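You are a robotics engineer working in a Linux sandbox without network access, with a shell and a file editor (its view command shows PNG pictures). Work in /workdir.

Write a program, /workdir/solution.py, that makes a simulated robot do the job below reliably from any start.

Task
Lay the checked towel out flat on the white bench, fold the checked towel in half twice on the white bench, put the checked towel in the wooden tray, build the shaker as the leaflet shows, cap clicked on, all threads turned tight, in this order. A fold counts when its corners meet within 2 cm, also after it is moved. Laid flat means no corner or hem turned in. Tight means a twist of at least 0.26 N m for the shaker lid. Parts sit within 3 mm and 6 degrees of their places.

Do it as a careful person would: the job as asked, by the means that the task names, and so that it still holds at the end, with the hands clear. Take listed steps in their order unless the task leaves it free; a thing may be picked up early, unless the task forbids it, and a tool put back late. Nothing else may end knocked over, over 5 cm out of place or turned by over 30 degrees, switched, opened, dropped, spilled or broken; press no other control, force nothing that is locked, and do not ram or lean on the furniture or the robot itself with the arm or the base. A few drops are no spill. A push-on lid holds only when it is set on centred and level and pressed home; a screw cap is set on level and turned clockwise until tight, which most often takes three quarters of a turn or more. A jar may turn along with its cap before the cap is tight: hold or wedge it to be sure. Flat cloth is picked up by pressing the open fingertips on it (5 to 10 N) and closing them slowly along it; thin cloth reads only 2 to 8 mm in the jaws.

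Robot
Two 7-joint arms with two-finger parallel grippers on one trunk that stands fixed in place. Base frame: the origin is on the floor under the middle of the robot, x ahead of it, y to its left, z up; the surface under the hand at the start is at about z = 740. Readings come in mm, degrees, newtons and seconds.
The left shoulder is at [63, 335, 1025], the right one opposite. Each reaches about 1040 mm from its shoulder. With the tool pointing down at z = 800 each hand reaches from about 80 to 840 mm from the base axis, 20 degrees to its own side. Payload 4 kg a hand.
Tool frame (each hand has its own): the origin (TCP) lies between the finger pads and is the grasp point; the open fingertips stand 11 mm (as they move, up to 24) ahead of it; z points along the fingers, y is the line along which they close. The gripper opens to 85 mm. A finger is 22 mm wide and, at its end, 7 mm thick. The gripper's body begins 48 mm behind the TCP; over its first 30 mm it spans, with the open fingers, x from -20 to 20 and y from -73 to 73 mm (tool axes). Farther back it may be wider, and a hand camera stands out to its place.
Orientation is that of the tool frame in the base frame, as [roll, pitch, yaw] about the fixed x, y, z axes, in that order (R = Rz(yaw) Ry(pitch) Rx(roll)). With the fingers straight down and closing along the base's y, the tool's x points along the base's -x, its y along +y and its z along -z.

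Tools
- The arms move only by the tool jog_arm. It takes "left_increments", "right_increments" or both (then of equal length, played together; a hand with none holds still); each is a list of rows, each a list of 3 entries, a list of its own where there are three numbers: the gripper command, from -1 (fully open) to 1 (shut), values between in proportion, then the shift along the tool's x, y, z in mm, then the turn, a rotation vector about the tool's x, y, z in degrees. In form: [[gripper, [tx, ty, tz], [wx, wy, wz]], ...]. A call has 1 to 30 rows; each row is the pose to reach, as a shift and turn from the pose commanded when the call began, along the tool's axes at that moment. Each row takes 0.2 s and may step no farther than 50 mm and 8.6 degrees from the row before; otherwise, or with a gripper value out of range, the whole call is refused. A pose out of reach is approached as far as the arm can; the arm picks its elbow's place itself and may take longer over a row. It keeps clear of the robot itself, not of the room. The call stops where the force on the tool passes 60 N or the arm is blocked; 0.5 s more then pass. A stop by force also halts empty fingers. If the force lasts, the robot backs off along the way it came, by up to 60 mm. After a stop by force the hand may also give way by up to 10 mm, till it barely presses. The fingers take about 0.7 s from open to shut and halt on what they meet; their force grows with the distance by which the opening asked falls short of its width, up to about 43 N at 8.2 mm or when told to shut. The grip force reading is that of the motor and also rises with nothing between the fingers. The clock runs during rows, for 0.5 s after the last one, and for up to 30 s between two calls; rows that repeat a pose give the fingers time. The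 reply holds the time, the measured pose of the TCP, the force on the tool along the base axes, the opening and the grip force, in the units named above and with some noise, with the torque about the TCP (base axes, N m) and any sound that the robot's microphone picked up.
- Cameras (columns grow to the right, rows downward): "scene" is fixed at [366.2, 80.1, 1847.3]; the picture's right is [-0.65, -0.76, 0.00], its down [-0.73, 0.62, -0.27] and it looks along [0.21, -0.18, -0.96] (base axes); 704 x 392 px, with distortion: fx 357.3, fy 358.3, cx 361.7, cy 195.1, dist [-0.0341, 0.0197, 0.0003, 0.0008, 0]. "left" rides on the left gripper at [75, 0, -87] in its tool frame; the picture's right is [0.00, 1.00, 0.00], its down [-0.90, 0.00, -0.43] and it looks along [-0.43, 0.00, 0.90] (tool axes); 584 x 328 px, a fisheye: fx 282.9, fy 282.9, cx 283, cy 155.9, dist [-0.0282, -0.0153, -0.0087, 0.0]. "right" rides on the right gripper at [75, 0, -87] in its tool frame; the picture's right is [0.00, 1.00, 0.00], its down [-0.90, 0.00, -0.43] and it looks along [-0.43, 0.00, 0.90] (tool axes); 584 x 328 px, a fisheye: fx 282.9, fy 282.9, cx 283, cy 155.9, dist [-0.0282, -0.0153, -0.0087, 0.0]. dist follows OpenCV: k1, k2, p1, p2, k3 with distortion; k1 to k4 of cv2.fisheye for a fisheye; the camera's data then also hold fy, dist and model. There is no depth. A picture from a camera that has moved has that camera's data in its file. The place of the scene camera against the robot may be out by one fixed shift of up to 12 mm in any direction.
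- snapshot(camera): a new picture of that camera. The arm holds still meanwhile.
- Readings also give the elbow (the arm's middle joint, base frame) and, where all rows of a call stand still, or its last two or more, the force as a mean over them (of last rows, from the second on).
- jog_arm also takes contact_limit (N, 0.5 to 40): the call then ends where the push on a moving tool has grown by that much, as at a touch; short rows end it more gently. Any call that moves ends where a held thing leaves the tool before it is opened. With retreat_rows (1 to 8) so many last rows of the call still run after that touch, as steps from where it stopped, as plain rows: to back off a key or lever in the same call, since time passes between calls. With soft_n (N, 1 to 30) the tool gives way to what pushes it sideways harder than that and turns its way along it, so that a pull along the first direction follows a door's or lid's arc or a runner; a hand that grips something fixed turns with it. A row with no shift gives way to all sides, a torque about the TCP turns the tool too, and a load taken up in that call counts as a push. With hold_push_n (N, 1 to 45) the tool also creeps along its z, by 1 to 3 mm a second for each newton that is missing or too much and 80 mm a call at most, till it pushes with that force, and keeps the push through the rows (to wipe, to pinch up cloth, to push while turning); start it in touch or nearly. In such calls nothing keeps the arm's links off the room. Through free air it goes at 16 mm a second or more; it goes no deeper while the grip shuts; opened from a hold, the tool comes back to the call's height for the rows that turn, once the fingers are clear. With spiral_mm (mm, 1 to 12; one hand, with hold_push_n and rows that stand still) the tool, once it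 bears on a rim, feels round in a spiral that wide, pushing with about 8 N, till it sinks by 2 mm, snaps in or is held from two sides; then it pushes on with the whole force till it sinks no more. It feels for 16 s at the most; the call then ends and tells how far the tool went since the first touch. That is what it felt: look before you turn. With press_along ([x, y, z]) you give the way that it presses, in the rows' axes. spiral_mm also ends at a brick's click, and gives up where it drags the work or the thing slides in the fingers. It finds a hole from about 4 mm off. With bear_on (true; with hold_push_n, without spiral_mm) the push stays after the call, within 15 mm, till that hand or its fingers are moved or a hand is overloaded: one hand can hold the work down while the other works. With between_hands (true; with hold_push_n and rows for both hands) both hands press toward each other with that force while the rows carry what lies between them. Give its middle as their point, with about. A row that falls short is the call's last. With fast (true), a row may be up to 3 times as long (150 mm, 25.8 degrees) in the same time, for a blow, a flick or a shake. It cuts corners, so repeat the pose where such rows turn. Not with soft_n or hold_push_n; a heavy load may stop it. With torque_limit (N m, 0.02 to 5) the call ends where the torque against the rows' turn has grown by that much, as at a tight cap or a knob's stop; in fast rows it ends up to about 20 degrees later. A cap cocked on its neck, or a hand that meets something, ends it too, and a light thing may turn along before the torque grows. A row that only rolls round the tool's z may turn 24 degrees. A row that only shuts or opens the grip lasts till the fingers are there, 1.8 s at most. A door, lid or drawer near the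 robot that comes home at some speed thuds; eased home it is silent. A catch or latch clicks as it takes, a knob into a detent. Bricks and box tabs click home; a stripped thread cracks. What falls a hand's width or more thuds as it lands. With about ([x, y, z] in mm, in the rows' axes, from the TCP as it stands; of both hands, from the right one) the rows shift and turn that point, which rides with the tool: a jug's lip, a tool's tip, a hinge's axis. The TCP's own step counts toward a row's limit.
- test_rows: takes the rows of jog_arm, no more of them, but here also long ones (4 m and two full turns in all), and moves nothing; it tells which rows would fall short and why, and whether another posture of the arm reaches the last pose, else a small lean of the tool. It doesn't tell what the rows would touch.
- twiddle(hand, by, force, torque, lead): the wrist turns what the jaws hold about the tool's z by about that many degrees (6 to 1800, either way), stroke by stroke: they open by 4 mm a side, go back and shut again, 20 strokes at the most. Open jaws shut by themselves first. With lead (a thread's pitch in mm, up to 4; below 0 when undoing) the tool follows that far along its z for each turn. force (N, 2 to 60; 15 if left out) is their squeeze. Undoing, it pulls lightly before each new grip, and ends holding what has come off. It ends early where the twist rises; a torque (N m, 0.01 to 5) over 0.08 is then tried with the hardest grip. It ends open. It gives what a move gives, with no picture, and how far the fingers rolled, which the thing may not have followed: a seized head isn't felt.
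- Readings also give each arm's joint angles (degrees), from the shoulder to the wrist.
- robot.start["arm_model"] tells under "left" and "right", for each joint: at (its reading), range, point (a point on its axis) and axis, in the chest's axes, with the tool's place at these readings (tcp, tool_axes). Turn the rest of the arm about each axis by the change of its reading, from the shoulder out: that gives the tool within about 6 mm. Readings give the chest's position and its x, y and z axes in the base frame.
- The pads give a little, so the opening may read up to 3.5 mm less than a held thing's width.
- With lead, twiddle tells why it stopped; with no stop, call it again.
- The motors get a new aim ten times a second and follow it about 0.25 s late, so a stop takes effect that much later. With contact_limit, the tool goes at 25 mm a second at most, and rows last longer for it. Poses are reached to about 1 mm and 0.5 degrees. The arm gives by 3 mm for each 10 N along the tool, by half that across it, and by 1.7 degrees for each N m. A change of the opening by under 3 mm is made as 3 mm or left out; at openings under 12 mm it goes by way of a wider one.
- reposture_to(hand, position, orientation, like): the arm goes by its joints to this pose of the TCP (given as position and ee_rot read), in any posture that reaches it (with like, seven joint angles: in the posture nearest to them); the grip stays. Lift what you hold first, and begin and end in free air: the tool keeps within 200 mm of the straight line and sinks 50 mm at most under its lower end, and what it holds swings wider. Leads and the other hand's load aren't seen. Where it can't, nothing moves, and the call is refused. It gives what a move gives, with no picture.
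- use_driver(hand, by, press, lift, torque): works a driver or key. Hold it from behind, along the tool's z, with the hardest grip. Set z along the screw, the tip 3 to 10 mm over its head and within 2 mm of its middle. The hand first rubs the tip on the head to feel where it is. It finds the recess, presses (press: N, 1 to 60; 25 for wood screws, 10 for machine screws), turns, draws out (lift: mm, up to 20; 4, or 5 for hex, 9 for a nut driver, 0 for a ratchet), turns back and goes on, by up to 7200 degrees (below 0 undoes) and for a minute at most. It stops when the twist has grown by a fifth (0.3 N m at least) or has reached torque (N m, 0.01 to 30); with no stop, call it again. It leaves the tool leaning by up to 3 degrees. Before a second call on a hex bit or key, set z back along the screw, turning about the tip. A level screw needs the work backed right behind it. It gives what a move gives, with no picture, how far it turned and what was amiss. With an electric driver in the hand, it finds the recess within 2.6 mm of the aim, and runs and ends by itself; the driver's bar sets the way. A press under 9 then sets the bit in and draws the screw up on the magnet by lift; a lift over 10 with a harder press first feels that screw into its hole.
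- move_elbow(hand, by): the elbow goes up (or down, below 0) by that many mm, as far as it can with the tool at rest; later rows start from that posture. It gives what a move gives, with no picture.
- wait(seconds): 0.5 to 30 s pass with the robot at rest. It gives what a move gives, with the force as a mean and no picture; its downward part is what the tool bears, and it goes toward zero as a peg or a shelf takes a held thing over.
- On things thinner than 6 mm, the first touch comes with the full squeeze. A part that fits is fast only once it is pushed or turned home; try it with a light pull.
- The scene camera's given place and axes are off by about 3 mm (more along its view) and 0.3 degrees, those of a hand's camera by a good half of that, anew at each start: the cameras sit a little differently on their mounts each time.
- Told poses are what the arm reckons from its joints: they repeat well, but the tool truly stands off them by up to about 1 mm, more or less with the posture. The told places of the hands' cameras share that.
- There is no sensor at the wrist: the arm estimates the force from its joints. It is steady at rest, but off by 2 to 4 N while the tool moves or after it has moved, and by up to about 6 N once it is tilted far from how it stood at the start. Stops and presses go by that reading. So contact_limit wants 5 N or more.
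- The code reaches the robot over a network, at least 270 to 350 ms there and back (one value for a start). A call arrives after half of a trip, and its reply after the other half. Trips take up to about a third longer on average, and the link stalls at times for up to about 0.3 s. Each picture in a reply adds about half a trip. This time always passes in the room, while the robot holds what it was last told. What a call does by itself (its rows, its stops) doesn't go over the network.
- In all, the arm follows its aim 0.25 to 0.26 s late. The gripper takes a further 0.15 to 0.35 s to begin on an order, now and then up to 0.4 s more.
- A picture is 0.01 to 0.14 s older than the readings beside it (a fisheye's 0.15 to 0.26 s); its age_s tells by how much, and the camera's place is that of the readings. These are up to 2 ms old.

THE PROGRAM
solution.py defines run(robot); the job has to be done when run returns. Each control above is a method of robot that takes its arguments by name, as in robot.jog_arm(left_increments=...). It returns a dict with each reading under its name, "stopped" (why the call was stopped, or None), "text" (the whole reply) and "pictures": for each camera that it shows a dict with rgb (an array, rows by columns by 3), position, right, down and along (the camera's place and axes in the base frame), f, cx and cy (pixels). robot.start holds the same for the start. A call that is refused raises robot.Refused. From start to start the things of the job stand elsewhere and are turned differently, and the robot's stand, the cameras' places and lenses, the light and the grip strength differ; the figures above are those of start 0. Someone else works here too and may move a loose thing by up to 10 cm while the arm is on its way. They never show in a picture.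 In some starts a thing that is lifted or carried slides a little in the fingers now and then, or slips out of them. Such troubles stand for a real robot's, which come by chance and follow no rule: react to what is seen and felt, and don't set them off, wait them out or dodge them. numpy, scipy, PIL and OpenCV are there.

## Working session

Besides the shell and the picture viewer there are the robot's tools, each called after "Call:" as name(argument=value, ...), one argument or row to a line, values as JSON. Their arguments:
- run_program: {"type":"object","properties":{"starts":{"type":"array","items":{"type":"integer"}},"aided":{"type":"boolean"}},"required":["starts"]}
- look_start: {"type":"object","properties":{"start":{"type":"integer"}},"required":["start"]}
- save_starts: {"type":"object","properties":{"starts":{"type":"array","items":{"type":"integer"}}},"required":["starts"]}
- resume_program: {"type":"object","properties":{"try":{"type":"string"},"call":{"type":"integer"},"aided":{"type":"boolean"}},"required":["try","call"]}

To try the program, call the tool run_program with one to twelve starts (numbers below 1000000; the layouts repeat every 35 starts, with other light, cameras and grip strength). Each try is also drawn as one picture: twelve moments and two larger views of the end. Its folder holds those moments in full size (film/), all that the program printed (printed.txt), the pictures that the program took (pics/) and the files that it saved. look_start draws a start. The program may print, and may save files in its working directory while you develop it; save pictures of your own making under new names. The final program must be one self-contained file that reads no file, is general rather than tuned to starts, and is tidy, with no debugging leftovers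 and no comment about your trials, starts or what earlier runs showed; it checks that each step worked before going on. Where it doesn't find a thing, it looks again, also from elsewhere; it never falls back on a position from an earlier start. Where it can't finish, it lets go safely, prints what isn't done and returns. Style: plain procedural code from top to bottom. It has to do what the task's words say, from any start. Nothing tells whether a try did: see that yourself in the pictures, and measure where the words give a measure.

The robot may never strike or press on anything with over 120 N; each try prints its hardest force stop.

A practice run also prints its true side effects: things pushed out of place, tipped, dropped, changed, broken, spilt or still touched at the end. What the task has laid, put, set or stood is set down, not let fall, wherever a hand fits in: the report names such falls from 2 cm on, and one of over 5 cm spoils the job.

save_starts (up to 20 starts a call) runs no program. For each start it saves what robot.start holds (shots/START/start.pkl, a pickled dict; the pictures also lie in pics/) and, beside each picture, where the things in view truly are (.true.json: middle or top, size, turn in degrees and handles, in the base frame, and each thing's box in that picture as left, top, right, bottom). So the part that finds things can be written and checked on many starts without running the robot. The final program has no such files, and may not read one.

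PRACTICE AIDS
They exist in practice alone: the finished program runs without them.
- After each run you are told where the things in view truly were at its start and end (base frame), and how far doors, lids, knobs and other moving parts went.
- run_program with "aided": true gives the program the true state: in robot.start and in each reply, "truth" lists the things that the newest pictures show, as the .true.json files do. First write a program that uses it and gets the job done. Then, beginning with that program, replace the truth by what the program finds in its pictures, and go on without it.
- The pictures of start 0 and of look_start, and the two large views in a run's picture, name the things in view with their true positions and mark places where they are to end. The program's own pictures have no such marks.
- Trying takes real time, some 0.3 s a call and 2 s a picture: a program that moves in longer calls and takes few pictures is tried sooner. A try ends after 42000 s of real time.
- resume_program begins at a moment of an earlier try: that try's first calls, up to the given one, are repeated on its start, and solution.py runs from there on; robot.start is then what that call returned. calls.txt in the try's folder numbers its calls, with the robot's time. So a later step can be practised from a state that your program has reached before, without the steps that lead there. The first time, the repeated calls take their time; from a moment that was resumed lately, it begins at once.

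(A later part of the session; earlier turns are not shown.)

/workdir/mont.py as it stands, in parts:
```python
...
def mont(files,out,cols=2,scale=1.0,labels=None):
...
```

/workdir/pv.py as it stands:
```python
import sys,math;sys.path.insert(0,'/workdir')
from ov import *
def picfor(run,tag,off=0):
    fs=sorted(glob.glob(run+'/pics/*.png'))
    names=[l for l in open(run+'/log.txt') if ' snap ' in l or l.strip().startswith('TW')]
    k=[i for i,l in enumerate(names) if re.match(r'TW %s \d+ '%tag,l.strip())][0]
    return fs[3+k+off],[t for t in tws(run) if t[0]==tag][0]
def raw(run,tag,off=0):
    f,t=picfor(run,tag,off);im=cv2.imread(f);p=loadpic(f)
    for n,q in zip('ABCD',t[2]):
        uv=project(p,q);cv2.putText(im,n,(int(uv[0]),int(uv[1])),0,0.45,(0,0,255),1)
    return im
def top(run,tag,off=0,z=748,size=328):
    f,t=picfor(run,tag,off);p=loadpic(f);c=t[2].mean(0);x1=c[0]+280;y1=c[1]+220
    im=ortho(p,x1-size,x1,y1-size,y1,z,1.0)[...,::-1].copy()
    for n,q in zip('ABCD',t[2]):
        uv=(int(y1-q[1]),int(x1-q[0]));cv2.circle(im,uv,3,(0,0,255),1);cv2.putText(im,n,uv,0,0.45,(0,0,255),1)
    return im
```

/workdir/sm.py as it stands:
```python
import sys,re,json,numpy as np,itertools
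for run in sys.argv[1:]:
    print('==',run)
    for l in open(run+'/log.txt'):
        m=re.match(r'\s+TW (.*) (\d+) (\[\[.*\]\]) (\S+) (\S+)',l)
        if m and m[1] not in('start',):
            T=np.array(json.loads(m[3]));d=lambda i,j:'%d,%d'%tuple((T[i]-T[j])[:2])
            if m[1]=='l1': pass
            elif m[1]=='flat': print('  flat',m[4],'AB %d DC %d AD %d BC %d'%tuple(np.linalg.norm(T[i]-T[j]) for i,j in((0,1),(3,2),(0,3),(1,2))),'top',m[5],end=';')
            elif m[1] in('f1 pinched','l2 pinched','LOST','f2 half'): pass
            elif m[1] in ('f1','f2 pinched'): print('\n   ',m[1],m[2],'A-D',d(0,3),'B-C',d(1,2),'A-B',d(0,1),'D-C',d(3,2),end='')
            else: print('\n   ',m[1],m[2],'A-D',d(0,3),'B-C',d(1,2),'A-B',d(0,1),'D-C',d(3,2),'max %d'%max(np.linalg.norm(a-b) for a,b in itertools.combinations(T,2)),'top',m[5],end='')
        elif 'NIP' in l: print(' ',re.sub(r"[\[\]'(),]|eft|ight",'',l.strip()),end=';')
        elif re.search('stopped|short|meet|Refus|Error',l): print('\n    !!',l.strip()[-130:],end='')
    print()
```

Call:
run_program(
  starts=[0,9,24,20,11,7,27,1,12,2,5,16],
  aided=true,
)

```text
start 0: the program ran to its end; ended at 180 s after 74 calls; force stops 0; side effects: none; picture: runs/023_start0/film.png
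truly, at the start (base frame, mm): checked towel middle [554.0, -120.0, 743.0], its own corners [[347.0, 43.0, 744.0], [586.0, -129.0, 743.0], [723.0, -298.0, 741.0], [488.0, -103.0, 742.0]], 57% lying open; white bench top [680.0, 210.0, 740.0], turned -90.0 degrees; linen tray top [576.0, 215.0, 746.0], turned -75.0 degrees; shaker bottle middle [656.0, -438.0, 823.0], turned -16.0 degrees; wire mixing ball middle [441.0, -326.0, 768.0], turned -88.0 degrees; strainer middle [531.0, -323.0, 767.0], turned -88.0 degrees; carry ring middle [533.0, -407.0, 752.0], turned -88.0 degrees; shaker lid middle [409.0, -460.0, 764.0], turned -154.0 degrees; spout cap middle [663.0, -356.0, 758.0], turned 114.0 degrees; grey draining board middle [533.0, -365.0, 746.0], turned -88.0 degrees; wooden tray middle [576.0, 215.0, 752.0], turned -75.0 degrees
truly, at the end (base frame, mm): checked towel middle [586.0, 224.0, 751.0], its own corners [[539.0, 112.0, 752.0], [512.0, 120.0, 747.0], [510.0, 119.0, 749.0], [549.0, 101.0, 747.0]], 27% lying open; white bench top [680.0, 210.0, 740.0], turned -90.0 degrees; linen tray top [576.0, 215.0, 746.0], turned -75.0 degrees; shaker bottle middle [656.0, -438.0, 823.0], turned -16.0 degrees; wire mixing ball middle [441.0, -326.0, 768.0], turned -88.0 degrees; strainer middle [531.0, -323.0, 767.0], turned -88.0 degrees; carry ring middle [533.0, -407.0, 752.0], turned -88.0 degrees; shaker lid middle [409.0, -460.0, 764.0], turned -154.0 degrees; spout cap middle [663.0, -356.0, 758.0], turned 114.0 degrees; wooden tray middle [576.0, 215.0, 752.0], turned -75.0 degrees; grey draining board middle [533.0, -365.0, 746.0], turned -88.0 degrees; pink t-shirt middle [521.0, 483.0, 773.0], its own corners (two of the hem, then the upper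 outer ends) [[516.0, 485.0, 768.0], [520.0, 457.0, 741.0], [539.0, 532.0, 741.0], [565.0, 384.0, 741.0]], the middle of its top edge [593.0, 473.0, 742.0], 18% lying open; shaker leaflet middle [896.0, -166.0, 873.0], turned -96.0 degrees

start 9: the program ran to its end; ended at 180 s after 74 calls; force stops 0; side effects: none; picture: runs/023_start9/film.png
truly, at the start (base frame, mm): checked towel middle [504.0, -220.0, 743.0], its own corners [[297.0, -57.0, 744.0], [536.0, -229.0, 743.0], [673.0, -398.0, 741.0], [438.0, -203.0, 742.0]], 57% lying open; white bench top [630.0, 110.0, 740.0], turned -90.0 degrees; linen tray top [483.0, 143.0, 746.0], turned -94.0 degrees; shaker bottle middle [601.0, -507.0, 823.0], turned 33.0 degrees; wire mixing ball middle [379.0, -415.0, 768.0], turned -90.0 degrees; strainer middle [469.0, -415.0, 767.0], turned -90.0 degrees; carry ring middle [468.0, -499.0, 752.0], turned -90.0 degrees; shaker lid middle [371.0, -499.0, 767.0], turned -90.0 degrees; spout cap middle [554.0, -415.0, 758.0], turned -90.0 degrees; wooden tray middle [483.0, 143.0, 752.0], turned -94.0 degrees; grey draining board middle [469.0, -457.0, 746.0], turned -90.0 degrees; shaker leaflet middle [805.0, -263.0, 873.0], turned -89.0 degrees
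truly, at the end (base frame, mm): checked towel middle [470.0, 157.0, 753.0], its own corners [[366.0, 116.0, 756.0], [351.0, 87.0, 747.0], [352.0, 96.0, 749.0], [375.0, 67.0, 747.0]], 27% lying open; white bench top [630.0, 110.0, 740.0], turned -90.0 degrees; linen tray top [483.0, 143.0, 746.0], turned -94.0 degrees; shaker bottle middle [601.0, -507.0, 823.0], turned 33.0 degrees; wire mixing ball middle [379.0, -415.0, 768.0], turned -90.0 degrees; strainer middle [469.0, -415.0, 767.0], turned -90.0 degrees; carry ring middle [468.0, -499.0, 752.0], turned -90.0 degrees; shaker lid middle [371.0, -499.0, 767.0], turned -90.0 degrees; spout cap middle [554.0, -415.0, 758.0], turned -90.0 degrees; wooden tray middle [483.0, 143.0, 752.0], turned -94.0 degrees; grey draining board middle [469.0, -457.0, 746.0], turned -90.0 degrees; pink t-shirt middle [471.0, 383.0, 773.0], its own corners (two of the hem, then the upper outer ends) [[466.0, 385.0, 768.0], [470.0, 357.0, 741.0], [489.0, 432.0, 741.0], [515.0, 284.0, 741.0]], the middle of its top edge [543.0, 373.0, 742.0], 18% lying open; shaker leaflet middle [805.0, -263.0, 873.0], turned -89.0 degrees

start 24: the program ran to its end; ended at 159 s after 58 calls; force stops 0; side effects: checked towel is still touched; picture: runs/023_start24/film.png
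truly, at the start (base frame, mm): checked towel middle [504.0, -170.0, 743.0], its own corners [[297.0, -7.0, 744.0], [536.0, -179.0, 743.0], [673.0, -348.0, 741.0], [438.0, -153.0, 742.0]], 57% lying open; white bench top [630.0, 160.0, 740.0], turned -90.0 degrees; linen tray top [548.0, 128.0, 746.0], turned -99.0 degrees; shaker bottle middle [550.0, -448.0, 823.0], turned -90.0 degrees; wire mixing ball middle [370.0, -368.0, 768.0], turned -90.0 degrees; strainer middle [647.0, -388.0, 759.0], turned 102.0 degrees; carry ring middle [467.0, -454.0, 752.0], turned 167.0 degrees; shaker lid middle [375.0, -457.0, 767.0], turned -180.0 degrees; spout cap middle [680.0, -467.0, 750.0], turned -64.0 degrees; wooden tray middle [548.0, 128.0, 752.0], turned -99.0 degrees; grey draining board middle [460.0, -410.0, 746.0], turned -90.0 degrees
truly, at the end (base frame, mm): checked towel middle [436.0, -192.0, 778.0], its own corners [[314.0, -143.0, 851.0], [314.0, -286.0, 743.0], [315.0, -289.0, 744.0], [393.0, -173.0, 783.0]], 30% lying open; white bench top [630.0, 160.0, 740.0], turned -90.0 degrees; linen tray top [548.0, 129.0, 746.0], turned -98.0 degrees; shaker bottle middle [550.0, -448.0, 823.0], turned -90.0 degrees; wire mixing ball middle [370.0, -368.0, 768.0], turned -90.0 degrees; carry ring middle [467.0, -454.0, 752.0], turned 167.0 degrees; shaker lid middle [375.0, -457.0, 767.0], turned -180.0 degrees; grey draining board middle [460.0, -410.0, 746.0], turned -90.0 degrees; wooden tray middle [548.0, 129.0, 752.0], turned -98.0 degrees; shaker leaflet middle [832.0, -263.0, 873.0], turned -85.0 degrees
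EXC RuntimeError: lost

start 20: the program ran to its end; ended at 139 s after 49 calls; force stops 0; side effects: checked towel is still touched; picture: runs/023_start20/film.png
truly, at the start (base frame, mm): checked towel middle [454.0, -170.0, 743.0], its own corners [[247.0, -7.0, 744.0], [486.0, -179.0, 743.0], [623.0, -348.0, 741.0], [388.0, -153.0, 742.0]], 57% lying open; white bench top [580.0, 160.0, 740.0], turned -90.0 degrees; linen tray top [465.0, 153.0, 746.0], turned -93.0 degrees; shaker bottle middle [637.0, -453.0, 815.0], turned 126.0 degrees; wire mixing ball middle [359.0, -403.0, 767.0], turned -75.0 degrees; strainer middle [398.0, -375.0, 767.0], turned -94.0 degrees; carry ring middle [390.0, -458.0, 752.0], turned -94.0 degrees; shaker lid middle [245.0, -492.0, 763.0], turned 131.0 degrees; spout cap middle [268.0, -394.0, 758.0], turned 14.0 degrees; grey draining board middle [395.0, -416.0, 746.0], turned -94.0 degrees; wooden tray middle [465.0, 153.0, 752.0], turned -93.0 degrees; shaker leaflet middle [762.0, -171.0, 873.0], turned -93.0 degrees
truly, at the end (base frame, mm): checked towel middle [414.0, -168.0, 743.0], its own corners [[308.0, -19.0, 741.0], [305.0, -307.0, 747.0], [305.0, -320.0, 748.0], [307.0, -22.0, 744.0]], 50% lying open; white bench top [580.0, 160.0, 740.0], turned -90.0 degrees; linen tray top [465.0, 153.0, 746.0], turned -93.0 degrees; shaker bottle middle [637.0, -453.0, 815.0], turned 126.0 degrees; wire mixing ball middle [359.0, -403.0, 767.0], turned -75.0 degrees; strainer middle [398.0, -375.0, 767.0], turned -94.0 degrees; carry ring middle [390.0, -458.0, 752.0], turned -94.0 degrees; shaker lid middle [245.0, -492.0, 763.0], turned 131.0 degrees; spout cap middle [268.0, -394.0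, 758.0], turned 14.0 degrees; wooden tray middle [465.0, 153.0, 752.0], turned -93.0 degrees; shaker leaflet middle [762.0, -171.0, 873.0], turned -93.0 degrees; grey draining board middle [395.0, -416.0, 746.0], turned -94.0 degrees
EXC RuntimeError: no grip

start 11: the program ran to its end; ended at 143 s after 49 calls; force stops 0; side effects: linen tray is still touched; checked towel is still touched; picture: runs/023_start11/film.png
truly, at the start (base frame, mm): checked towel middle [504.0, -220.0, 743.0], its own corners [[297.0, -57.0, 744.0], [536.0, -229.0, 743.0], [673.0, -398.0, 741.0], [438.0, -203.0, 742.0]], 57% lying open; white bench top [630.0, 110.0, 740.0], turned -90.0 degrees; linen tray top [595.0, 62.0, 746.0], turned -88.0 degrees; shaker bottle middle [550.0, -451.0, 823.0], turned -75.0 degrees; wire mixing ball middle [338.0, -453.0, 767.0], turned 34.0 degrees; strainer middle [460.0, -418.0, 767.0], turned -90.0 degrees; carry ring middle [458.0, -502.0, 752.0], turned -90.0 degrees; shaker lid middle [343.0, -545.0, 764.0], turned 120.0 degrees; spout cap middle [663.0, -490.0, 750.0], turned 34.0 degrees; grey draining board middle [460.0, -460.0, 746.0], turned -90.0 degrees; wooden tray middle [595.0, 62.0, 752.0], turned -88.0 degrees
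truly, at the end (base frame, mm): checked towel middle [423.0, -217.0, 744.0], its own corners [[321.0, -70.0, 741.0], [310.0, -355.0, 742.0], [310.0, -367.0, 743.0], [319.0, -73.0, 742.0]], 49% lying open; white bench top [630.0, 110.0, 740.0], turned -90.0 degrees; linen tray top [591.0, 30.0, 746.0], turned -88.0 degrees; shaker bottle middle [550.0, -451.0, 823.0], turned -75.0 degrees; wire mixing ball middle [338.0, -453.0, 767.0], turned 34.0 degrees; strainer middle [460.0, -418.0, 767.0], turned -90.0 degrees; carry ring middle [458.0, -502.0, 752.0], turned -90.0 degrees; shaker lid middle [343.0, -545.0, 764.0], turned 120.0 degrees; spout cap middle [663.0, -490.0, 750.0], turned 34.0 degrees; wooden tray middle [591.0, 30.0, 752.0], turned -88.0 degrees; grey draining board middle [460.0, -460.0, 746.0], turned -90.0 degrees; shaker leaflet middle [830.0, -311.0, 873.0], turned -88.0 degrees
EXC RuntimeError: no grip

start 7: the program ran to its end; ended at 165 s after 55 calls; force stops 0; side effects: checked towel is still touched; picture: runs/023_start7/film.png
truly, at the start (base frame, mm): checked towel middle [554.0, -120.0, 743.0], its own corners [[347.0, 43.0, 744.0], [586.0, -129.0, 743.0], [723.0, -298.0, 741.0], [488.0, -103.0, 742.0]], 57% lying open; white bench top [680.0, 210.0, 740.0], turned -90.0 degrees; linen tray top [652.0, 212.0, 746.0], turned -116.0 degrees; shaker bottle middle [618.0, -389.0, 823.0], turned -174.0 degrees; wire mixing ball middle [386.0, -332.0, 767.0], turned -121.0 degrees; strainer middle [503.0, -319.0, 767.0], turned -91.0 degrees; carry ring middle [501.0, -403.0, 752.0], turned -91.0 degrees; shaker lid middle [404.0, -402.0, 767.0], turned -91.0 degrees; spout cap middle [588.0, -320.0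, 758.0], turned -91.0 degrees; grey draining board middle [503.0, -361.0, 746.0], turned -91.0 degrees; wooden tray middle [652.0, 212.0, 752.0], turned -116.0 degrees
truly, at the end (base frame, mm): checked towel middle [480.0, -95.0, 743.0], its own corners [[366.0, 57.0, 741.0], [376.0, -249.0, 746.0], [372.0, -247.0, 747.0], [401.0, 66.0, 743.0]], 49% lying open; shaker bottle middle [618.0, -389.0, 823.0], turned -174.0 degrees; wire mixing ball middle [386.0, -332.0, 767.0], turned -121.0 degrees; strainer middle [503.0, -319.0, 767.0], turned -91.0 degrees; carry ring middle [501.0, -403.0, 752.0], turned -91.0 degrees; shaker lid middle [404.0, -402.0, 767.0], turned -91.0 degrees; spout cap middle [588.0, -320.0, 758.0], turned -91.0 degrees; wooden tray middle [652.0, 212.0, 752.0], turned -116.0 degrees; grey draining board middle [503.0, -361.0, 746.0], turned -91.0 degrees; shaker leaflet middle [874.0, -229.0, 873.0], turned -92.0 degrees; pink t-shirt middle [521.0, 483.0, 773.0], its own corners (two of the hem, then the upper outer ends) [[516.0, 485.0, 768.0], [520.0, 457.0, 741.0], [539.0, 532.0, 741.0], [565.0, 384.0, 741.0]], the middle of its top edge [593.0, 473.0, 742.0], 18% lying open
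EXC RuntimeError: no grip

start 27: the program ran to its end; ended at 185 s after 75 calls; force stops 0; side effects: none; picture: runs/023_start27/film.png
truly, at the start (base frame, mm): checked towel middle [604.0, -70.0, 743.0], its own corners [[397.0, 93.0, 744.0], [636.0, -79.0, 743.0], [773.0, -248.0, 741.0], [538.0, -53.0, 742.0]], 57% lying open; white bench top [730.0, 260.0, 740.0], turned -90.0 degrees; linen tray top [641.0, 288.0, 746.0], turned -82.0 degrees; shaker bottle middle [646.0, -349.0, 823.0], turned -88.0 degrees; wire mixing ball middle [464.0, -275.0, 768.0], turned -88.0 degrees; strainer middle [554.0, -272.0, 767.0], turned -88.0 degrees; carry ring middle [555.0, -356.0, 752.0], turned -88.0 degrees; shaker lid middle [404.0, -348.0, 764.0], turned 65.0 degrees; spout cap middle [828.0, -358.0, 750.0], turned -16.0 degrees; grey draining board middle [555.0, -314.0, 746.0], turned -88.0 degrees; wooden tray middle [641.0, 288.0, 752.0], turned -82.0 degrees
truly, at the end (base frame, mm): checked towel middle [644.0, 299.0, 753.0], its own corners [[566.0, 336.0, 771.0], [527.0, 198.0, 751.0], [529.0, 201.0, 751.0], [586.0, 341.0, 767.0]], 29% lying open; white bench top [730.0, 260.0, 740.0], turned -90.0 degrees; linen tray top [641.0, 288.0, 746.0], turned -82.0 degrees; shaker bottle middle [646.0, -349.0, 823.0], turned -88.0 degrees; wire mixing ball middle [464.0, -275.0, 768.0], turned -88.0 degrees; strainer middle [554.0, -272.0, 767.0], turned -88.0 degrees; carry ring middle [555.0, -356.0, 752.0], turned -88.0 degrees; shaker lid middle [404.0, -348.0, 764.0], turned 65.0 degrees; spout cap middle [828.0, -358.0, 750.0], turned -16.0 degrees; wooden tray middle [641.0, 288.0, 752.0], turned -82.0 degrees; grey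 draining board middle [555.0, -314.0, 746.0], turned -88.0 degrees; pink t-shirt middle [571.0, 533.0, 773.0], its own corners (two of the hem, then the upper outer ends) [[566.0, 535.0, 768.0], [570.0, 507.0, 741.0], [589.0, 582.0, 741.0], [615.0, 434.0, 741.0]], the middle of its top edge [643.0, 523.0, 742.0], 18% lying open

start 1: the program ran to its end; ended at 199 s after 74 calls; force stops 0; side effects: none; picture: runs/023_start1/film.png
truly, at the start (base frame, mm): checked towel middle [604.0, -120.0, 743.0], its own corners [[397.0, 43.0, 744.0], [636.0, -129.0, 743.0], [773.0, -298.0, 741.0], [538.0, -103.0, 742.0]], 57% lying open; white bench top [730.0, 210.0, 740.0], turned -90.0 degrees; linen tray top [607.0, 223.0, 746.0], turned -98.0 degrees; shaker bottle middle [650.0, -398.0, 823.0], turned -90.0 degrees; wire mixing ball middle [470.0, -318.0, 768.0], turned -90.0 degrees; strainer middle [560.0, -318.0, 767.0], turned -90.0 degrees; carry ring middle [558.0, -402.0, 752.0], turned -90.0 degrees; shaker lid middle [446.0, -442.0, 765.0], turned -126.0 degrees; spout cap middle [748.0, -433.0, 750.0], turned 161.0 degrees; grey draining board middle [560.0, -360.0, 746.0], turned -90.0 degrees
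truly, at the end (base frame, mm): checked towel middle [614.0, 238.0, 753.0], its own corners [[517.0, 223.0, 759.0], [501.0, 160.0, 747.0], [503.0, 156.0, 748.0], [522.0, 230.0, 757.0]], 25% lying open; white bench top [730.0, 210.0, 740.0], turned -90.0 degrees; linen tray top [607.0, 223.0, 746.0], turned -98.0 degrees; shaker bottle middle [650.0, -398.0, 823.0], turned -90.0 degrees; wire mixing ball middle [470.0, -318.0, 768.0], turned -90.0 degrees; strainer middle [560.0, -318.0, 767.0], turned -90.0 degrees; carry ring middle [558.0, -402.0, 752.0], turned -90.0 degrees; shaker lid middle [446.0, -442.0, 765.0], turned -126.0 degrees; spout cap middle [748.0, -433.0, 750.0], turned 161.0 degrees; wooden tray middle [607.0, 223.0, 752.0], turned -98.0 degrees; grey draining board middle [560.0, -360.0, 746.0], turned -90.0 degrees; pink t-shirt middle [571.0, 483.0, 773.0], its own corners (two of the hem, then the upper outer ends) [[566.0, 485.0, 768.0], [570.0, 457.0, 741.0], [589.0, 532.0, 741.0], [615.0, 384.0, 741.0]], the middle of its top edge [643.0, 473.0, 742.0], 18% lying open

start 12: the program ran to its end; ended at 112 s after 46 calls; force stops 0; side effects: none; picture: runs/023_start12/film.png
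truly, at the start (base frame, mm): checked towel middle [554.0, -120.0, 743.0], its own corners [[347.0, 43.0, 744.0], [586.0, -129.0, 743.0], [723.0, -298.0, 741.0], [488.0, -103.0, 742.0]], 57% lying open; white bench top [680.0, 210.0, 740.0], turned -90.0 degrees; linen tray top [601.0, 196.0, 746.0], turned -94.0 degrees; shaker bottle middle [692.0, -368.0, 815.0], turned -129.0 degrees; wire mixing ball middle [430.0, -367.0, 767.0], turned 108.0 degrees; strainer middle [517.0, -321.0, 767.0], turned -87.0 degrees; carry ring middle [567.0, -411.0, 752.0], turned 131.0 degrees; shaker lid middle [422.0, -444.0, 767.0], turned -91.0 degrees; spout cap middle [346.0, -375.0, 750.0], turned 140.0 degrees; grey draining board middle [519.0, -363.0, 746.0], turned -87.0 degrees; wooden tray middle [601.0, 196.0, 752.0], turned -94.0 degrees
truly, at the end (base frame, mm): checked towel middle [470.0, -100.0, 742.0], its own corners [[363.0, 62.0, 741.0], [363.0, -247.0, 752.0], [365.0, -255.0, 754.0], [364.0, 58.0, 743.0]], 52% lying open; white bench top [680.0, 210.0, 740.0], turned -90.0 degrees; linen tray top [601.0, 196.0, 746.0], turned -94.0 degrees; shaker bottle middle [692.0, -368.0, 815.0], turned -129.0 degrees; wire mixing ball middle [430.0, -367.0, 767.0], turned 108.0 degrees; strainer middle [517.0, -321.0, 767.0], turned -87.0 degrees; carry ring middle [567.0, -411.0, 752.0], turned 131.0 degrees; shaker lid middle [422.0, -444.0, 767.0], turned -91.0 degrees; spout cap middle [346.0, -375.0, 750.0], turned 140.0 degrees; wooden tray middle [601.0, 196.0, 752.0], turned -94.0 degrees; shaker leaflet middle [870.0, -174.0, 873.0], turned -83.0 degrees; grey draining board middle [519.0, -363.0, 746.0], turned -87.0 degrees
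EXC Refused: row 1 steps farther than a row can; nothing moved

start 2: the program ran to its end; ended at 142 s after 49 calls; force stops 0; side effects: checked towel is still touched; picture: runs/023_start2/film.png
truly, at the start (base frame, mm): checked towel middle [604.0, -220.0, 743.0], its own corners [[397.0, -57.0, 744.0], [636.0, -229.0, 743.0], [773.0, -398.0, 741.0], [538.0, -203.0, 742.0]], 57% lying open; white bench top [730.0, 110.0, 740.0], turned -90.0 degrees; linen tray top [698.0, 138.0, 746.0], turned -99.0 degrees; shaker bottle middle [668.0, -516.0, 823.0], turned -124.0 degrees; wire mixing ball middle [470.0, -418.0, 768.0], turned -90.0 degrees; strainer middle [560.0, -418.0, 767.0], turned -90.0 degrees; carry ring middle [558.0, -502.0, 752.0], turned -90.0 degrees; shaker lid middle [427.0, -483.0, 767.0], turned -173.0 degrees; spout cap middle [472.0, -562.0, 750.0], turned -161.0 degrees; wooden tray middle [698.0, 138.0, 752.0], turned -99.0 degrees; grey draining board middle [560.0, -460.0, 746.0], turned -90.0 degrees
truly, at the end (base frame, mm): checked towel middle [522.0, -203.0, 743.0], its own corners [[417.0, -41.0, 741.0], [412.0, -346.0, 741.0], [412.0, -355.0, 743.0], [422.0, -60.0, 743.0]], 50% lying open; white bench top [730.0, 110.0, 740.0], turned -90.0 degrees; linen tray top [698.0, 138.0, 746.0], turned -99.0 degrees; shaker bottle middle [668.0, -516.0, 823.0], turned -124.0 degrees; wire mixing ball middle [470.0, -418.0, 768.0], turned -90.0 degrees; strainer middle [560.0, -418.0, 767.0], turned -90.0 degrees; carry ring middle [558.0, -502.0, 752.0], turned -90.0 degrees; shaker lid middle [427.0, -483.0, 767.0], turned -173.0 degrees; spout cap middle [472.0, -562.0, 750.0], turned -161.0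 degrees; wooden tray middle [698.0, 138.0, 752.0], turned -99.0 degrees; grey draining board middle [560.0, -460.0, 746.0], turned -90.0 degrees; shaker leaflet middle [943.0, -322.0, 873.0], turned -91.0 degrees
EXC RuntimeError: no grip

start 5: the program ran to its end; ended at 147 s after 53 calls; force stops 0; side effects: linen tray is still touched; checked towel is still touched; picture: runs/023_start5/film.png
truly, at the start (base frame, mm): checked towel middle [604.0, -170.0, 743.0], its own corners [[397.0, -7.0, 744.0], [636.0, -179.0, 743.0], [773.0, -348.0, 741.0], [538.0, -153.0, 742.0]], 57% lying open; white bench top [730.0, 160.0, 740.0], turned -90.0 degrees; linen tray top [548.0, 141.0, 746.0], turned -89.0 degrees; shaker bottle middle [650.0, -448.0, 823.0], turned -90.0 degrees; wire mixing ball middle [401.0, -376.0, 759.0], turned -83.0 degrees; strainer middle [560.0, -368.0, 767.0], turned -90.0 degrees; carry ring middle [558.0, -452.0, 752.0], turned -90.0 degrees; shaker lid middle [462.0, -452.0, 767.0], turned -90.0 degrees; spout cap middle [783.0, -435.0, 750.0], turned 170.0 degrees; wooden tray middle [548.0, 141.0, 752.0], turned -89.0 degrees; grey draining board middle [560.0, -410.0, 746.0], turned -90.0 degrees
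truly, at the end (base frame, mm): checked towel middle [524.0, -168.0, 746.0], its own corners [[413.0, -16.0, 741.0], [420.0, -303.0, 743.0], [432.0, -329.0, 741.0], [415.0, -28.0, 751.0]], 48% lying open; white bench top [730.0, 160.0, 740.0], turned -90.0 degrees; linen tray top [531.0, 107.0, 746.0], turned -84.0 degrees; shaker bottle middle [650.0, -448.0, 823.0], turned -90.0 degrees; wire mixing ball middle [401.0, -376.0, 759.0], turned -83.0 degrees; strainer middle [560.0, -368.0, 767.0], turned -90.0 degrees; carry ring middle [558.0, -452.0, 752.0], turned -90.0 degrees; shaker lid middle [462.0, -452.0, 767.0], turned -90.0 degrees; spout cap middle [783.0, -435.0, 750.0], turned 170.0 degrees; wooden tray middle [531.0, 107.0, 752.0], turned -84.0 degrees; grey draining board middle [560.0, -410.0, 746.0], turned -90.0 degrees; shaker leaflet middle [935.0, -255.0, 873.0], turned -94.0 degrees
EXC RuntimeError: no grip

start 16: the program ran to its end; ended at 159 s after 54 calls; force stops 0; side effects: checked towel is still touched; picture: runs/023_start16/film.png
truly, at the start (base frame, mm): checked towel middle [554.0, -170.0, 743.0], its own corners [[347.0, -7.0, 744.0], [586.0, -179.0, 743.0], [723.0, -348.0, 741.0], [488.0, -153.0, 742.0]], 57% lying open; white bench top [680.0, 160.0, 740.0], turned -90.0 degrees; linen tray top [559.0, 119.0, 746.0], turned -88.0 degrees; shaker bottle middle [635.0, -469.0, 823.0], turned -106.0 degrees; wire mixing ball middle [419.0, -368.0, 768.0], turned -89.0 degrees; strainer middle [509.0, -367.0, 767.0], turned -89.0 degrees; carry ring middle [509.0, -451.0, 752.0], turned -89.0 degrees; shaker lid middle [367.0, -493.0, 763.0], turned -11.0 degrees; spout cap middle [657.0,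 -406.0, 754.0], turned 91.0 degrees; grey draining board middle [510.0, -409.0, 746.0], turned -89.0 degrees; wooden tray middle [559.0, 119.0, 752.0], turned -88.0 degrees
truly, at the end (base frame, mm): checked towel middle [470.0, -152.0, 743.0], its own corners [[364.0, -14.0, 762.0], [361.0, -299.0, 746.0], [361.0, -307.0, 748.0], [365.0, -15.0, 764.0]], 51% lying open; linen tray top [559.0, 119.0, 746.0], turned -88.0 degrees; shaker bottle middle [635.0, -469.0, 823.0], turned -106.0 degrees; wire mixing ball middle [419.0, -368.0, 768.0], turned -89.0 degrees; strainer middle [509.0, -367.0, 767.0], turned -89.0 degrees; carry ring middle [509.0, -451.0, 752.0], turned -89.0 degrees; shaker lid middle [367.0, -493.0, 763.0], turned -11.0 degrees; spout cap middle [657.0, -407.0, 754.0], turned 91.0 degrees; wooden tray middle [559.0, 119.0, 752.0], turned -88.0 degrees; shaker leaflet middle [863.0, -285.0, 873.0], turned -91.0 degrees; grey draining board middle [510.0, -409.0, 746.0], turned -89.0 degrees
EXC RuntimeError: no grip
```

```bash
cd /workdir; python sm.py runs/023_start{0,9,24,20,11,7,27,1,12,2,5,16} | sed -E 's/NIP 50 [^;]*;//' | cut -c1-260; tail -12 runs/023_start12/log.txt | cut -c1-220
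```

```text
== runs/023_start0
    NIP 46 l 2.3 42.9 r 2.3 42.6;  flat 1.0 AB 307 DC 314 AD 454 BC 452 top 752.0;  NIP 44 l 2.3 42.8 r 2.3 42.8;
    f1 41 A-D -2,8 B-C 0,8 A-B 2,313 D-C 4,313  NIP scoop 3.1 39.8 2.3 42.9;
    f2 pinched 49 A-D -10,-3 B-C 3,6 A-B 8,272 D-C 21,281
    f2 top 52 A-D -10,2 B-C 3,6 A-B 5,150 D-C 18,154 max 214 top 890.0
    f2 laid 55 A-D -9,1 B-C 3,6 A-B 4,30 D-C 16,35 max 59 top 792.0
    f2 61 A-D -7,10 B-C 3,6 A-B 0,-39 D-C 10,-43 max 49 top 785.0  NIP scoop 4.0 43.3;
    t pinched 67 A-D -4,12 B-C 3,6 A-B 15,-32 D-C 22,-38 max 48 top 787.0
    t half 69 A-D -4,10 B-C 3,6 A-B 23,-30 D-C 30,-34 max 48 top 820.0
    t laid 71 A-D -9,9 B-C 3,1 A-B 27,-6 D-C 39,-14 max 42 top 801.0
    stowed 74 A-D -10,11 B-C 2,1 A-B 27,-8 D-C 39,-18 max 43 top 781.0
== runs/023_start9
    NIP 46 l 2.3 41.8 r 2.3 41.7;  flat 0.99 AB 312 DC 313 AD 445 BC 451 top 748.0;  NIP 44 l 2.3 41.9 r 2.3 41.5;
    f1 43 A-D 0,8 B-C -3,6 A-B 4,315 D-C 1,313  NIP scoop 2.3 41.7 2.7 41.7;
    f2 pinched 50 A-D 3,1 B-C -2,7 A-B 23,285 D-C 18,291
    f2 top 53 A-D 3,1 B-C -2,6 A-B 22,161 D-C 17,166 max 212 top 874.0
    f2 laid 56 A-D 3,1 B-C -1,7 A-B 20,39 D-C 16,45 max 56 top 791.0
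    !! reach, approached as far as the arm can: row 6 (row 6: joint 4 at its end (1 is at the shoulder); short by 9.0 mm and 0.0 degrees)
    f2 62 A-D -1,-6 B-C -1,6 A-B 21,16 D-C 21,28 max 37 top 792.0  NIP scoop 3.1 41.5;
    t pinched 67 A-D 1,-9 B-C -2,4 A-B 22,29 D-C 19,42 max 47 top 790.0
    t half 69 A-D -5,-3 B-C -1,2 A-B 24,31 D-C 28,36 max 50 top 836.0
    t laid 71 A-D -7,52 B-C -1,-9 A-B 16,33 D-C 22,-28 max 53 top 796.0
    stowed 74 A-D -9,49 B-C -1,-9 A-B 15,29 D-C 23,-29 max 50 top 789.0
== runs/023_start24
    NIP 46 l 2.5 34.3 r 2.5 34.7;  flat 1.0 AB 305 DC 315 AD 448 BC 434 top 758.0;  NIP 44 l 2.5 35.1 r 2.5 34.9;
    f1 43 A-D -1,5 B-C -1,8 A-B 4,312 D-C 4,315  NIP scoop 3.1 34.6;  NIP scoop 0.8 34.8;
    f2 pinched 55 A-D -34,-18 B-C -1,4 A-B 2,271 D-C 35,293
    !! raise RuntimeError("lost")
    !! RuntimeError: lost
== runs/023_start20
    NIP 46 l 2.4 31.6 r 2.4 31.4;  flat 0.97 AB 296 DC 316 AD 445 BC 436 top 753.0;  NIP 44 l 2.4 31.8 r 2.4 31.6;
    f1 41 A-D 1,8 B-C 0,14 A-B 3,310 D-C 2,316  NIP scoop 0.0 31.6 0.8 31.3;
    f2 pinched 48 A-D 1,2 B-C 0,13 A-B 3,288 D-C 2,299
    !! if min(gap('left'), gap('right')) < 0.5: raise RuntimeError('no grip')
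    !! RuntimeError: no grip
== runs/023_start11
    NIP 46 l 2.5 40.1 r 2.5 39.6;  flat 1.0 AB 296 DC 316 AD 441 BC 455 top 770.0;  NIP 44 l 2.5 36.6 r 2.5 40.0;
    f1 41 A-D 0,8 B-C 0,12 A-B 3,312 D-C 3,316  NIP scoop 0.0 23.5 26.8 27.3;
    f2 pinched 48 A-D 2,3 B-C 0,12 A-B 11,285 D-C 9,294
    !! if min(gap('left'), gap('right')) < 0.5: raise RuntimeError('no grip')
    !! RuntimeError: no grip
== runs/023_start7
    NIP 46 l 2.5 32.4 r 2.1 32.8;  flat 1.0 AB 297 DC 315 AD 456 BC 443 top 758.0;  NIP 44 l 2.5 33.1 r 2.5 33.1;
    f1 43 A-D 0,5 B-C 2,8 A-B -10,311 D-C -8,314  NIP scoop 3.2 33.2;  NIP scoop 0.0 23.9;
    f2 pinched 54 A-D -35,-9 B-C 4,-2 A-B -10,306 D-C 29,313
    !! if min(gap('left'), gap('right')) < 0.5: raise RuntimeError('no grip')
    !! RuntimeError: no grip
== runs/023_start27
    NIP 46 l 2.6 26.1 r 2.6 27.5;  flat 1.0 AB 303 DC 315 AD 456 BC 437 top 756.0;  NIP 44 l 2.6 27.9 r 2.6 27.9;
    f1 41 A-D 0,7 B-C 0,7 A-B 1,315 D-C 1,315  NIP scoop 6.7 14.0 6.1 28.2;
    f2 pinched 51 A-D 2,-1 B-C 0,8 A-B 8,259 D-C 6,268
    f2 top 54 A-D 3,0 B-C 0,8 A-B 8,149 D-C 5,157 max 188 top 870.0
    f2 laid 57 A-D 3,1 B-C -1,8 A-B 10,54 D-C 6,61 max 63 top 787.0
    !! reach, approached as far as the arm can: row 5 (row 5: joint 4 at its end (1 is at the shoulder); short by 6.0 mm and 0.0 degrees)
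    f2 63 A-D -22,-1 B-C -1,6 A-B 40,132 D-C 61,139 max 153 top 787.0  NIP scoop 7.7 19.3;
    t pinched 68 A-D -25,-12 B-C 0,7 A-B 56,110 D-C 81,129 max 155 top 782.0
    t half 70 A-D -17,-6 B-C -1,1 A-B 75,55 D-C 91,62 max 141 top 831.0
    t laid 72 A-D -23,-5 B-C -2,-3 A-B 45,131 D-C 66,133 max 158 top 794.0
    stowed 75 A-D -20,-5 B-C -2,-3 A-B 39,138 D-C 57,140 max 155 top 778.0
== runs/023_start1
    NIP 46 l 2.4 39.5 r 2.4 20.4;
    !! reach, approached as far as the arm can: row 6 (row 6: joint 4 at its end (1 is at the shoulder); short by 7.0 mm and 0.0 degrees)  flat 0.98 AB 307 DC 313 AD 450 BC 441 top 753.0;  NIP 44 l 2.4 39.4 r 2.4 39.6;
    !! reach, approached as far as the arm can: row 7 (row 7: joint 4 at its end (1 is at the shoulder); short by 9.0 mm and 0.0 degrees)
    f1 41 A-D 1,9 B-C -1,11 A-B 4,313 D-C 2,315  NIP scoop 3.5 39.9 3.5 39.5;
    f2 pinched 49 A-D 8,-2 B-C -2,10 A-B 15,265 D-C 5,277
    f2 top 52 A-D 8,-1 B-C -2,10 A-B 13,157 D-C 3,168 max 199 top 870.0
    f2 laid 55 A-D 8,-1 B-C -2,10 A-B 9,60 D-C -1,71 max 72 top 790.0
    !! each, approached as far as the arm can: row 6 (row 6: joint 4 at its end (1 is at the shoulder); short by 12.0 mm and 0.0 degrees)
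    f2 61 A-D -2,-14 B-C -1,4 A-B 10,57 D-C 11,75 max 76 top 772.0  NIP scoop 3.8 39.9;
    t pinched 67 A-D -2,-11 B-C -2,7 A-B 16,58 D-C 16,76 max 77 top 784.0
    t half 69 A-D -4,-14 B-C 0,7 A-B 23,50 D-C 27,71 max 77 top 813.0
    t laid 71 A-D -4,-10 B-C -2,4 A-B 19,64 D-C 21,78 max 81 top 788.0
    stowed 74 A-D -5,-7 B-C -2,4 A-B 16,63 D-C 19,74 max 76 top 778.0
== runs/023_start12
    NIP 46 l 2.3 38.9 r 2.3 38.8;  flat 0.95 AB 293 DC 312 AD 426 BC 426 top 753.0;  NIP 44 l 2.3 39.0 r 2.3 38.6;
    f1 41 A-D -1,4 B-C -2,8 A-B 0,309 D-C -1,313
    !!  out of reach, approached as far as the arm can: row 7 (row 7: the arm would meet the other arm; short by 19.0 mm and 2.0 degrees)
    !!  out of reach, approached as far as the arm can: row 1 (row 1: the arm would meet the other arm; short by 23.0 mm and 1.0 degrees)
    !! raise Refused(got["refused"])
    !! Refused: row 1 steps farther than a row can; nothing moved
== runs/023_start2
    NIP 46 l 2.5 32.8 r 2.5 33.2;  flat 1.0 AB 306 DC 315 AD 456 BC 447 top 755.0;  NIP 44 l 2.5 32.8 r 2.5 32.9;
    f1 41 A-D -2,7 B-C 0,9 A-B 2,312 D-C 4,314  NIP scoop 0.0 26.0 2.9 32.6;
    f2 pinched 48 A-D -5,19 B-C 0,9 A-B 5,305 D-C 10,295
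    !! if min(gap('left'), gap('right')) < 0.5: raise RuntimeError('no grip')
    !! RuntimeError: no grip
== runs/023_start5
    NIP 46 l 2.4 24.9 r 2.4 25.1;
    !! reach, approached as far as the arm can: row 6 (row 6: joint 4 at its end (1 is at the shoulder); short by 5.0 mm and 0.0 degrees)  flat 1.0 AB 304 DC 315 AD 453 BC 452 top 750.0;  NIP 44 l 2.4 24.7 r 2.4 24.7;
    !! reach, approached as far as the arm can: row 8 (row 8: joint 4 at its end (1 is at the shoulder); short by 9.0 mm and 0.0 degrees)
    f1 44 A-D 4,25 B-C -12,27 A-B -4,313 D-C -20,315  NIP scoop 0.0 20.0 0.0 19.4;
    f2 pinched 52 A-D -2,12 B-C -12,26 A-B -7,287 D-C -17,301
    !! if min(gap('left'), gap('right')) < 0.5: raise RuntimeError('no grip')
    !! RuntimeError: no grip
== runs/023_start16
    NIP 46 l 2.4 38.7 r 2.4 38.3;  flat 1.0 AB 300 DC 315 AD 452 BC 446 top 751.0;  NIP 44 l 2.4 38.0 r 2.4 38.9;
    f1 42 A-D -1,5 B-C 0,8 A-B 2,311 D-C 3,314
    !!  out of reach, approached as far as the arm can: row 7 (row 7: the arm would meet the other arm; short by 10.0 mm and 1.0 degrees)
    !! d out of reach, approached as far as the arm can: row 2 (row 2: the arm would meet the other arm; short by 8.0 mm and 0.0 degrees)
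    !! t of reach, approached as far as the arm can: row 1 (row 1: the arm would meet the robot's body; short by 24.0 mm and 0.0 degrees)  NIP scoop 0.0 31.2;  NIP scoop 2.4 29.9;
    f2 pinched 53 A-D -1,1 B-C 0,8 A-B 3,285 D-C 4,292
    !! if min(gap('left'), gap('right')) < 0.5: raise RuntimeError('no grip')
    !! RuntimeError: no grip
    play({h: [top[h]] * 3 + [at(h, g) for g in np.linspace(g0, 13, int((g0 - 13) / 6) + 1)[1:]] for h in spots}, hold_push_n=f, press_along=along)
    ~~~~^^^^^^^^^^^^^^^^^^^^^^^^^^^^^^^^^^^^^^^^^^^^^^^^^^^^^^^^^^^^^^^^^^^^^^^^^^^^^^^^^^^^^^^^^^^^^^^^^^^^^^^^^^^^^^^^^^^^^^^^^^^^^^^^^^^^^^^^^^
  File "solution.py", line 123, in play
    note(S["robot"].jog_arm(**{h + "_increments": rows_for(h, pa[i:i + 30]) for h, pa in paths.items()}, **kw), list(paths))
         ~~~~~~~~~~~~~~~~~~^^^^^^^^^^^^^^^^^^^^^^^^^^^^^^^^^^^^^^^^^^^^^^^^^^^^^^^^^^^^^^^^^^^^^^^^^^^^^^^^^^^
           ~~~~~~~~~~~~^^
Refused: row 1 steps farther than a row can; nothing moved
```

```bash
cd /workdir; python - <<'E'
from pv import *
ims=[];lab=[]
for s in (0,9,1):
    r='runs/023_start%d'%s
    for tag,off in (('f2 laid',0),('f2',0),('stowed',0)):
        ims.append(raw(r,tag,off));lab.append('%d %s'%(s,tag))
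mont(ims,'/tmp/m.png',3,0.85,lab)
E
```

```text
(no output)
```

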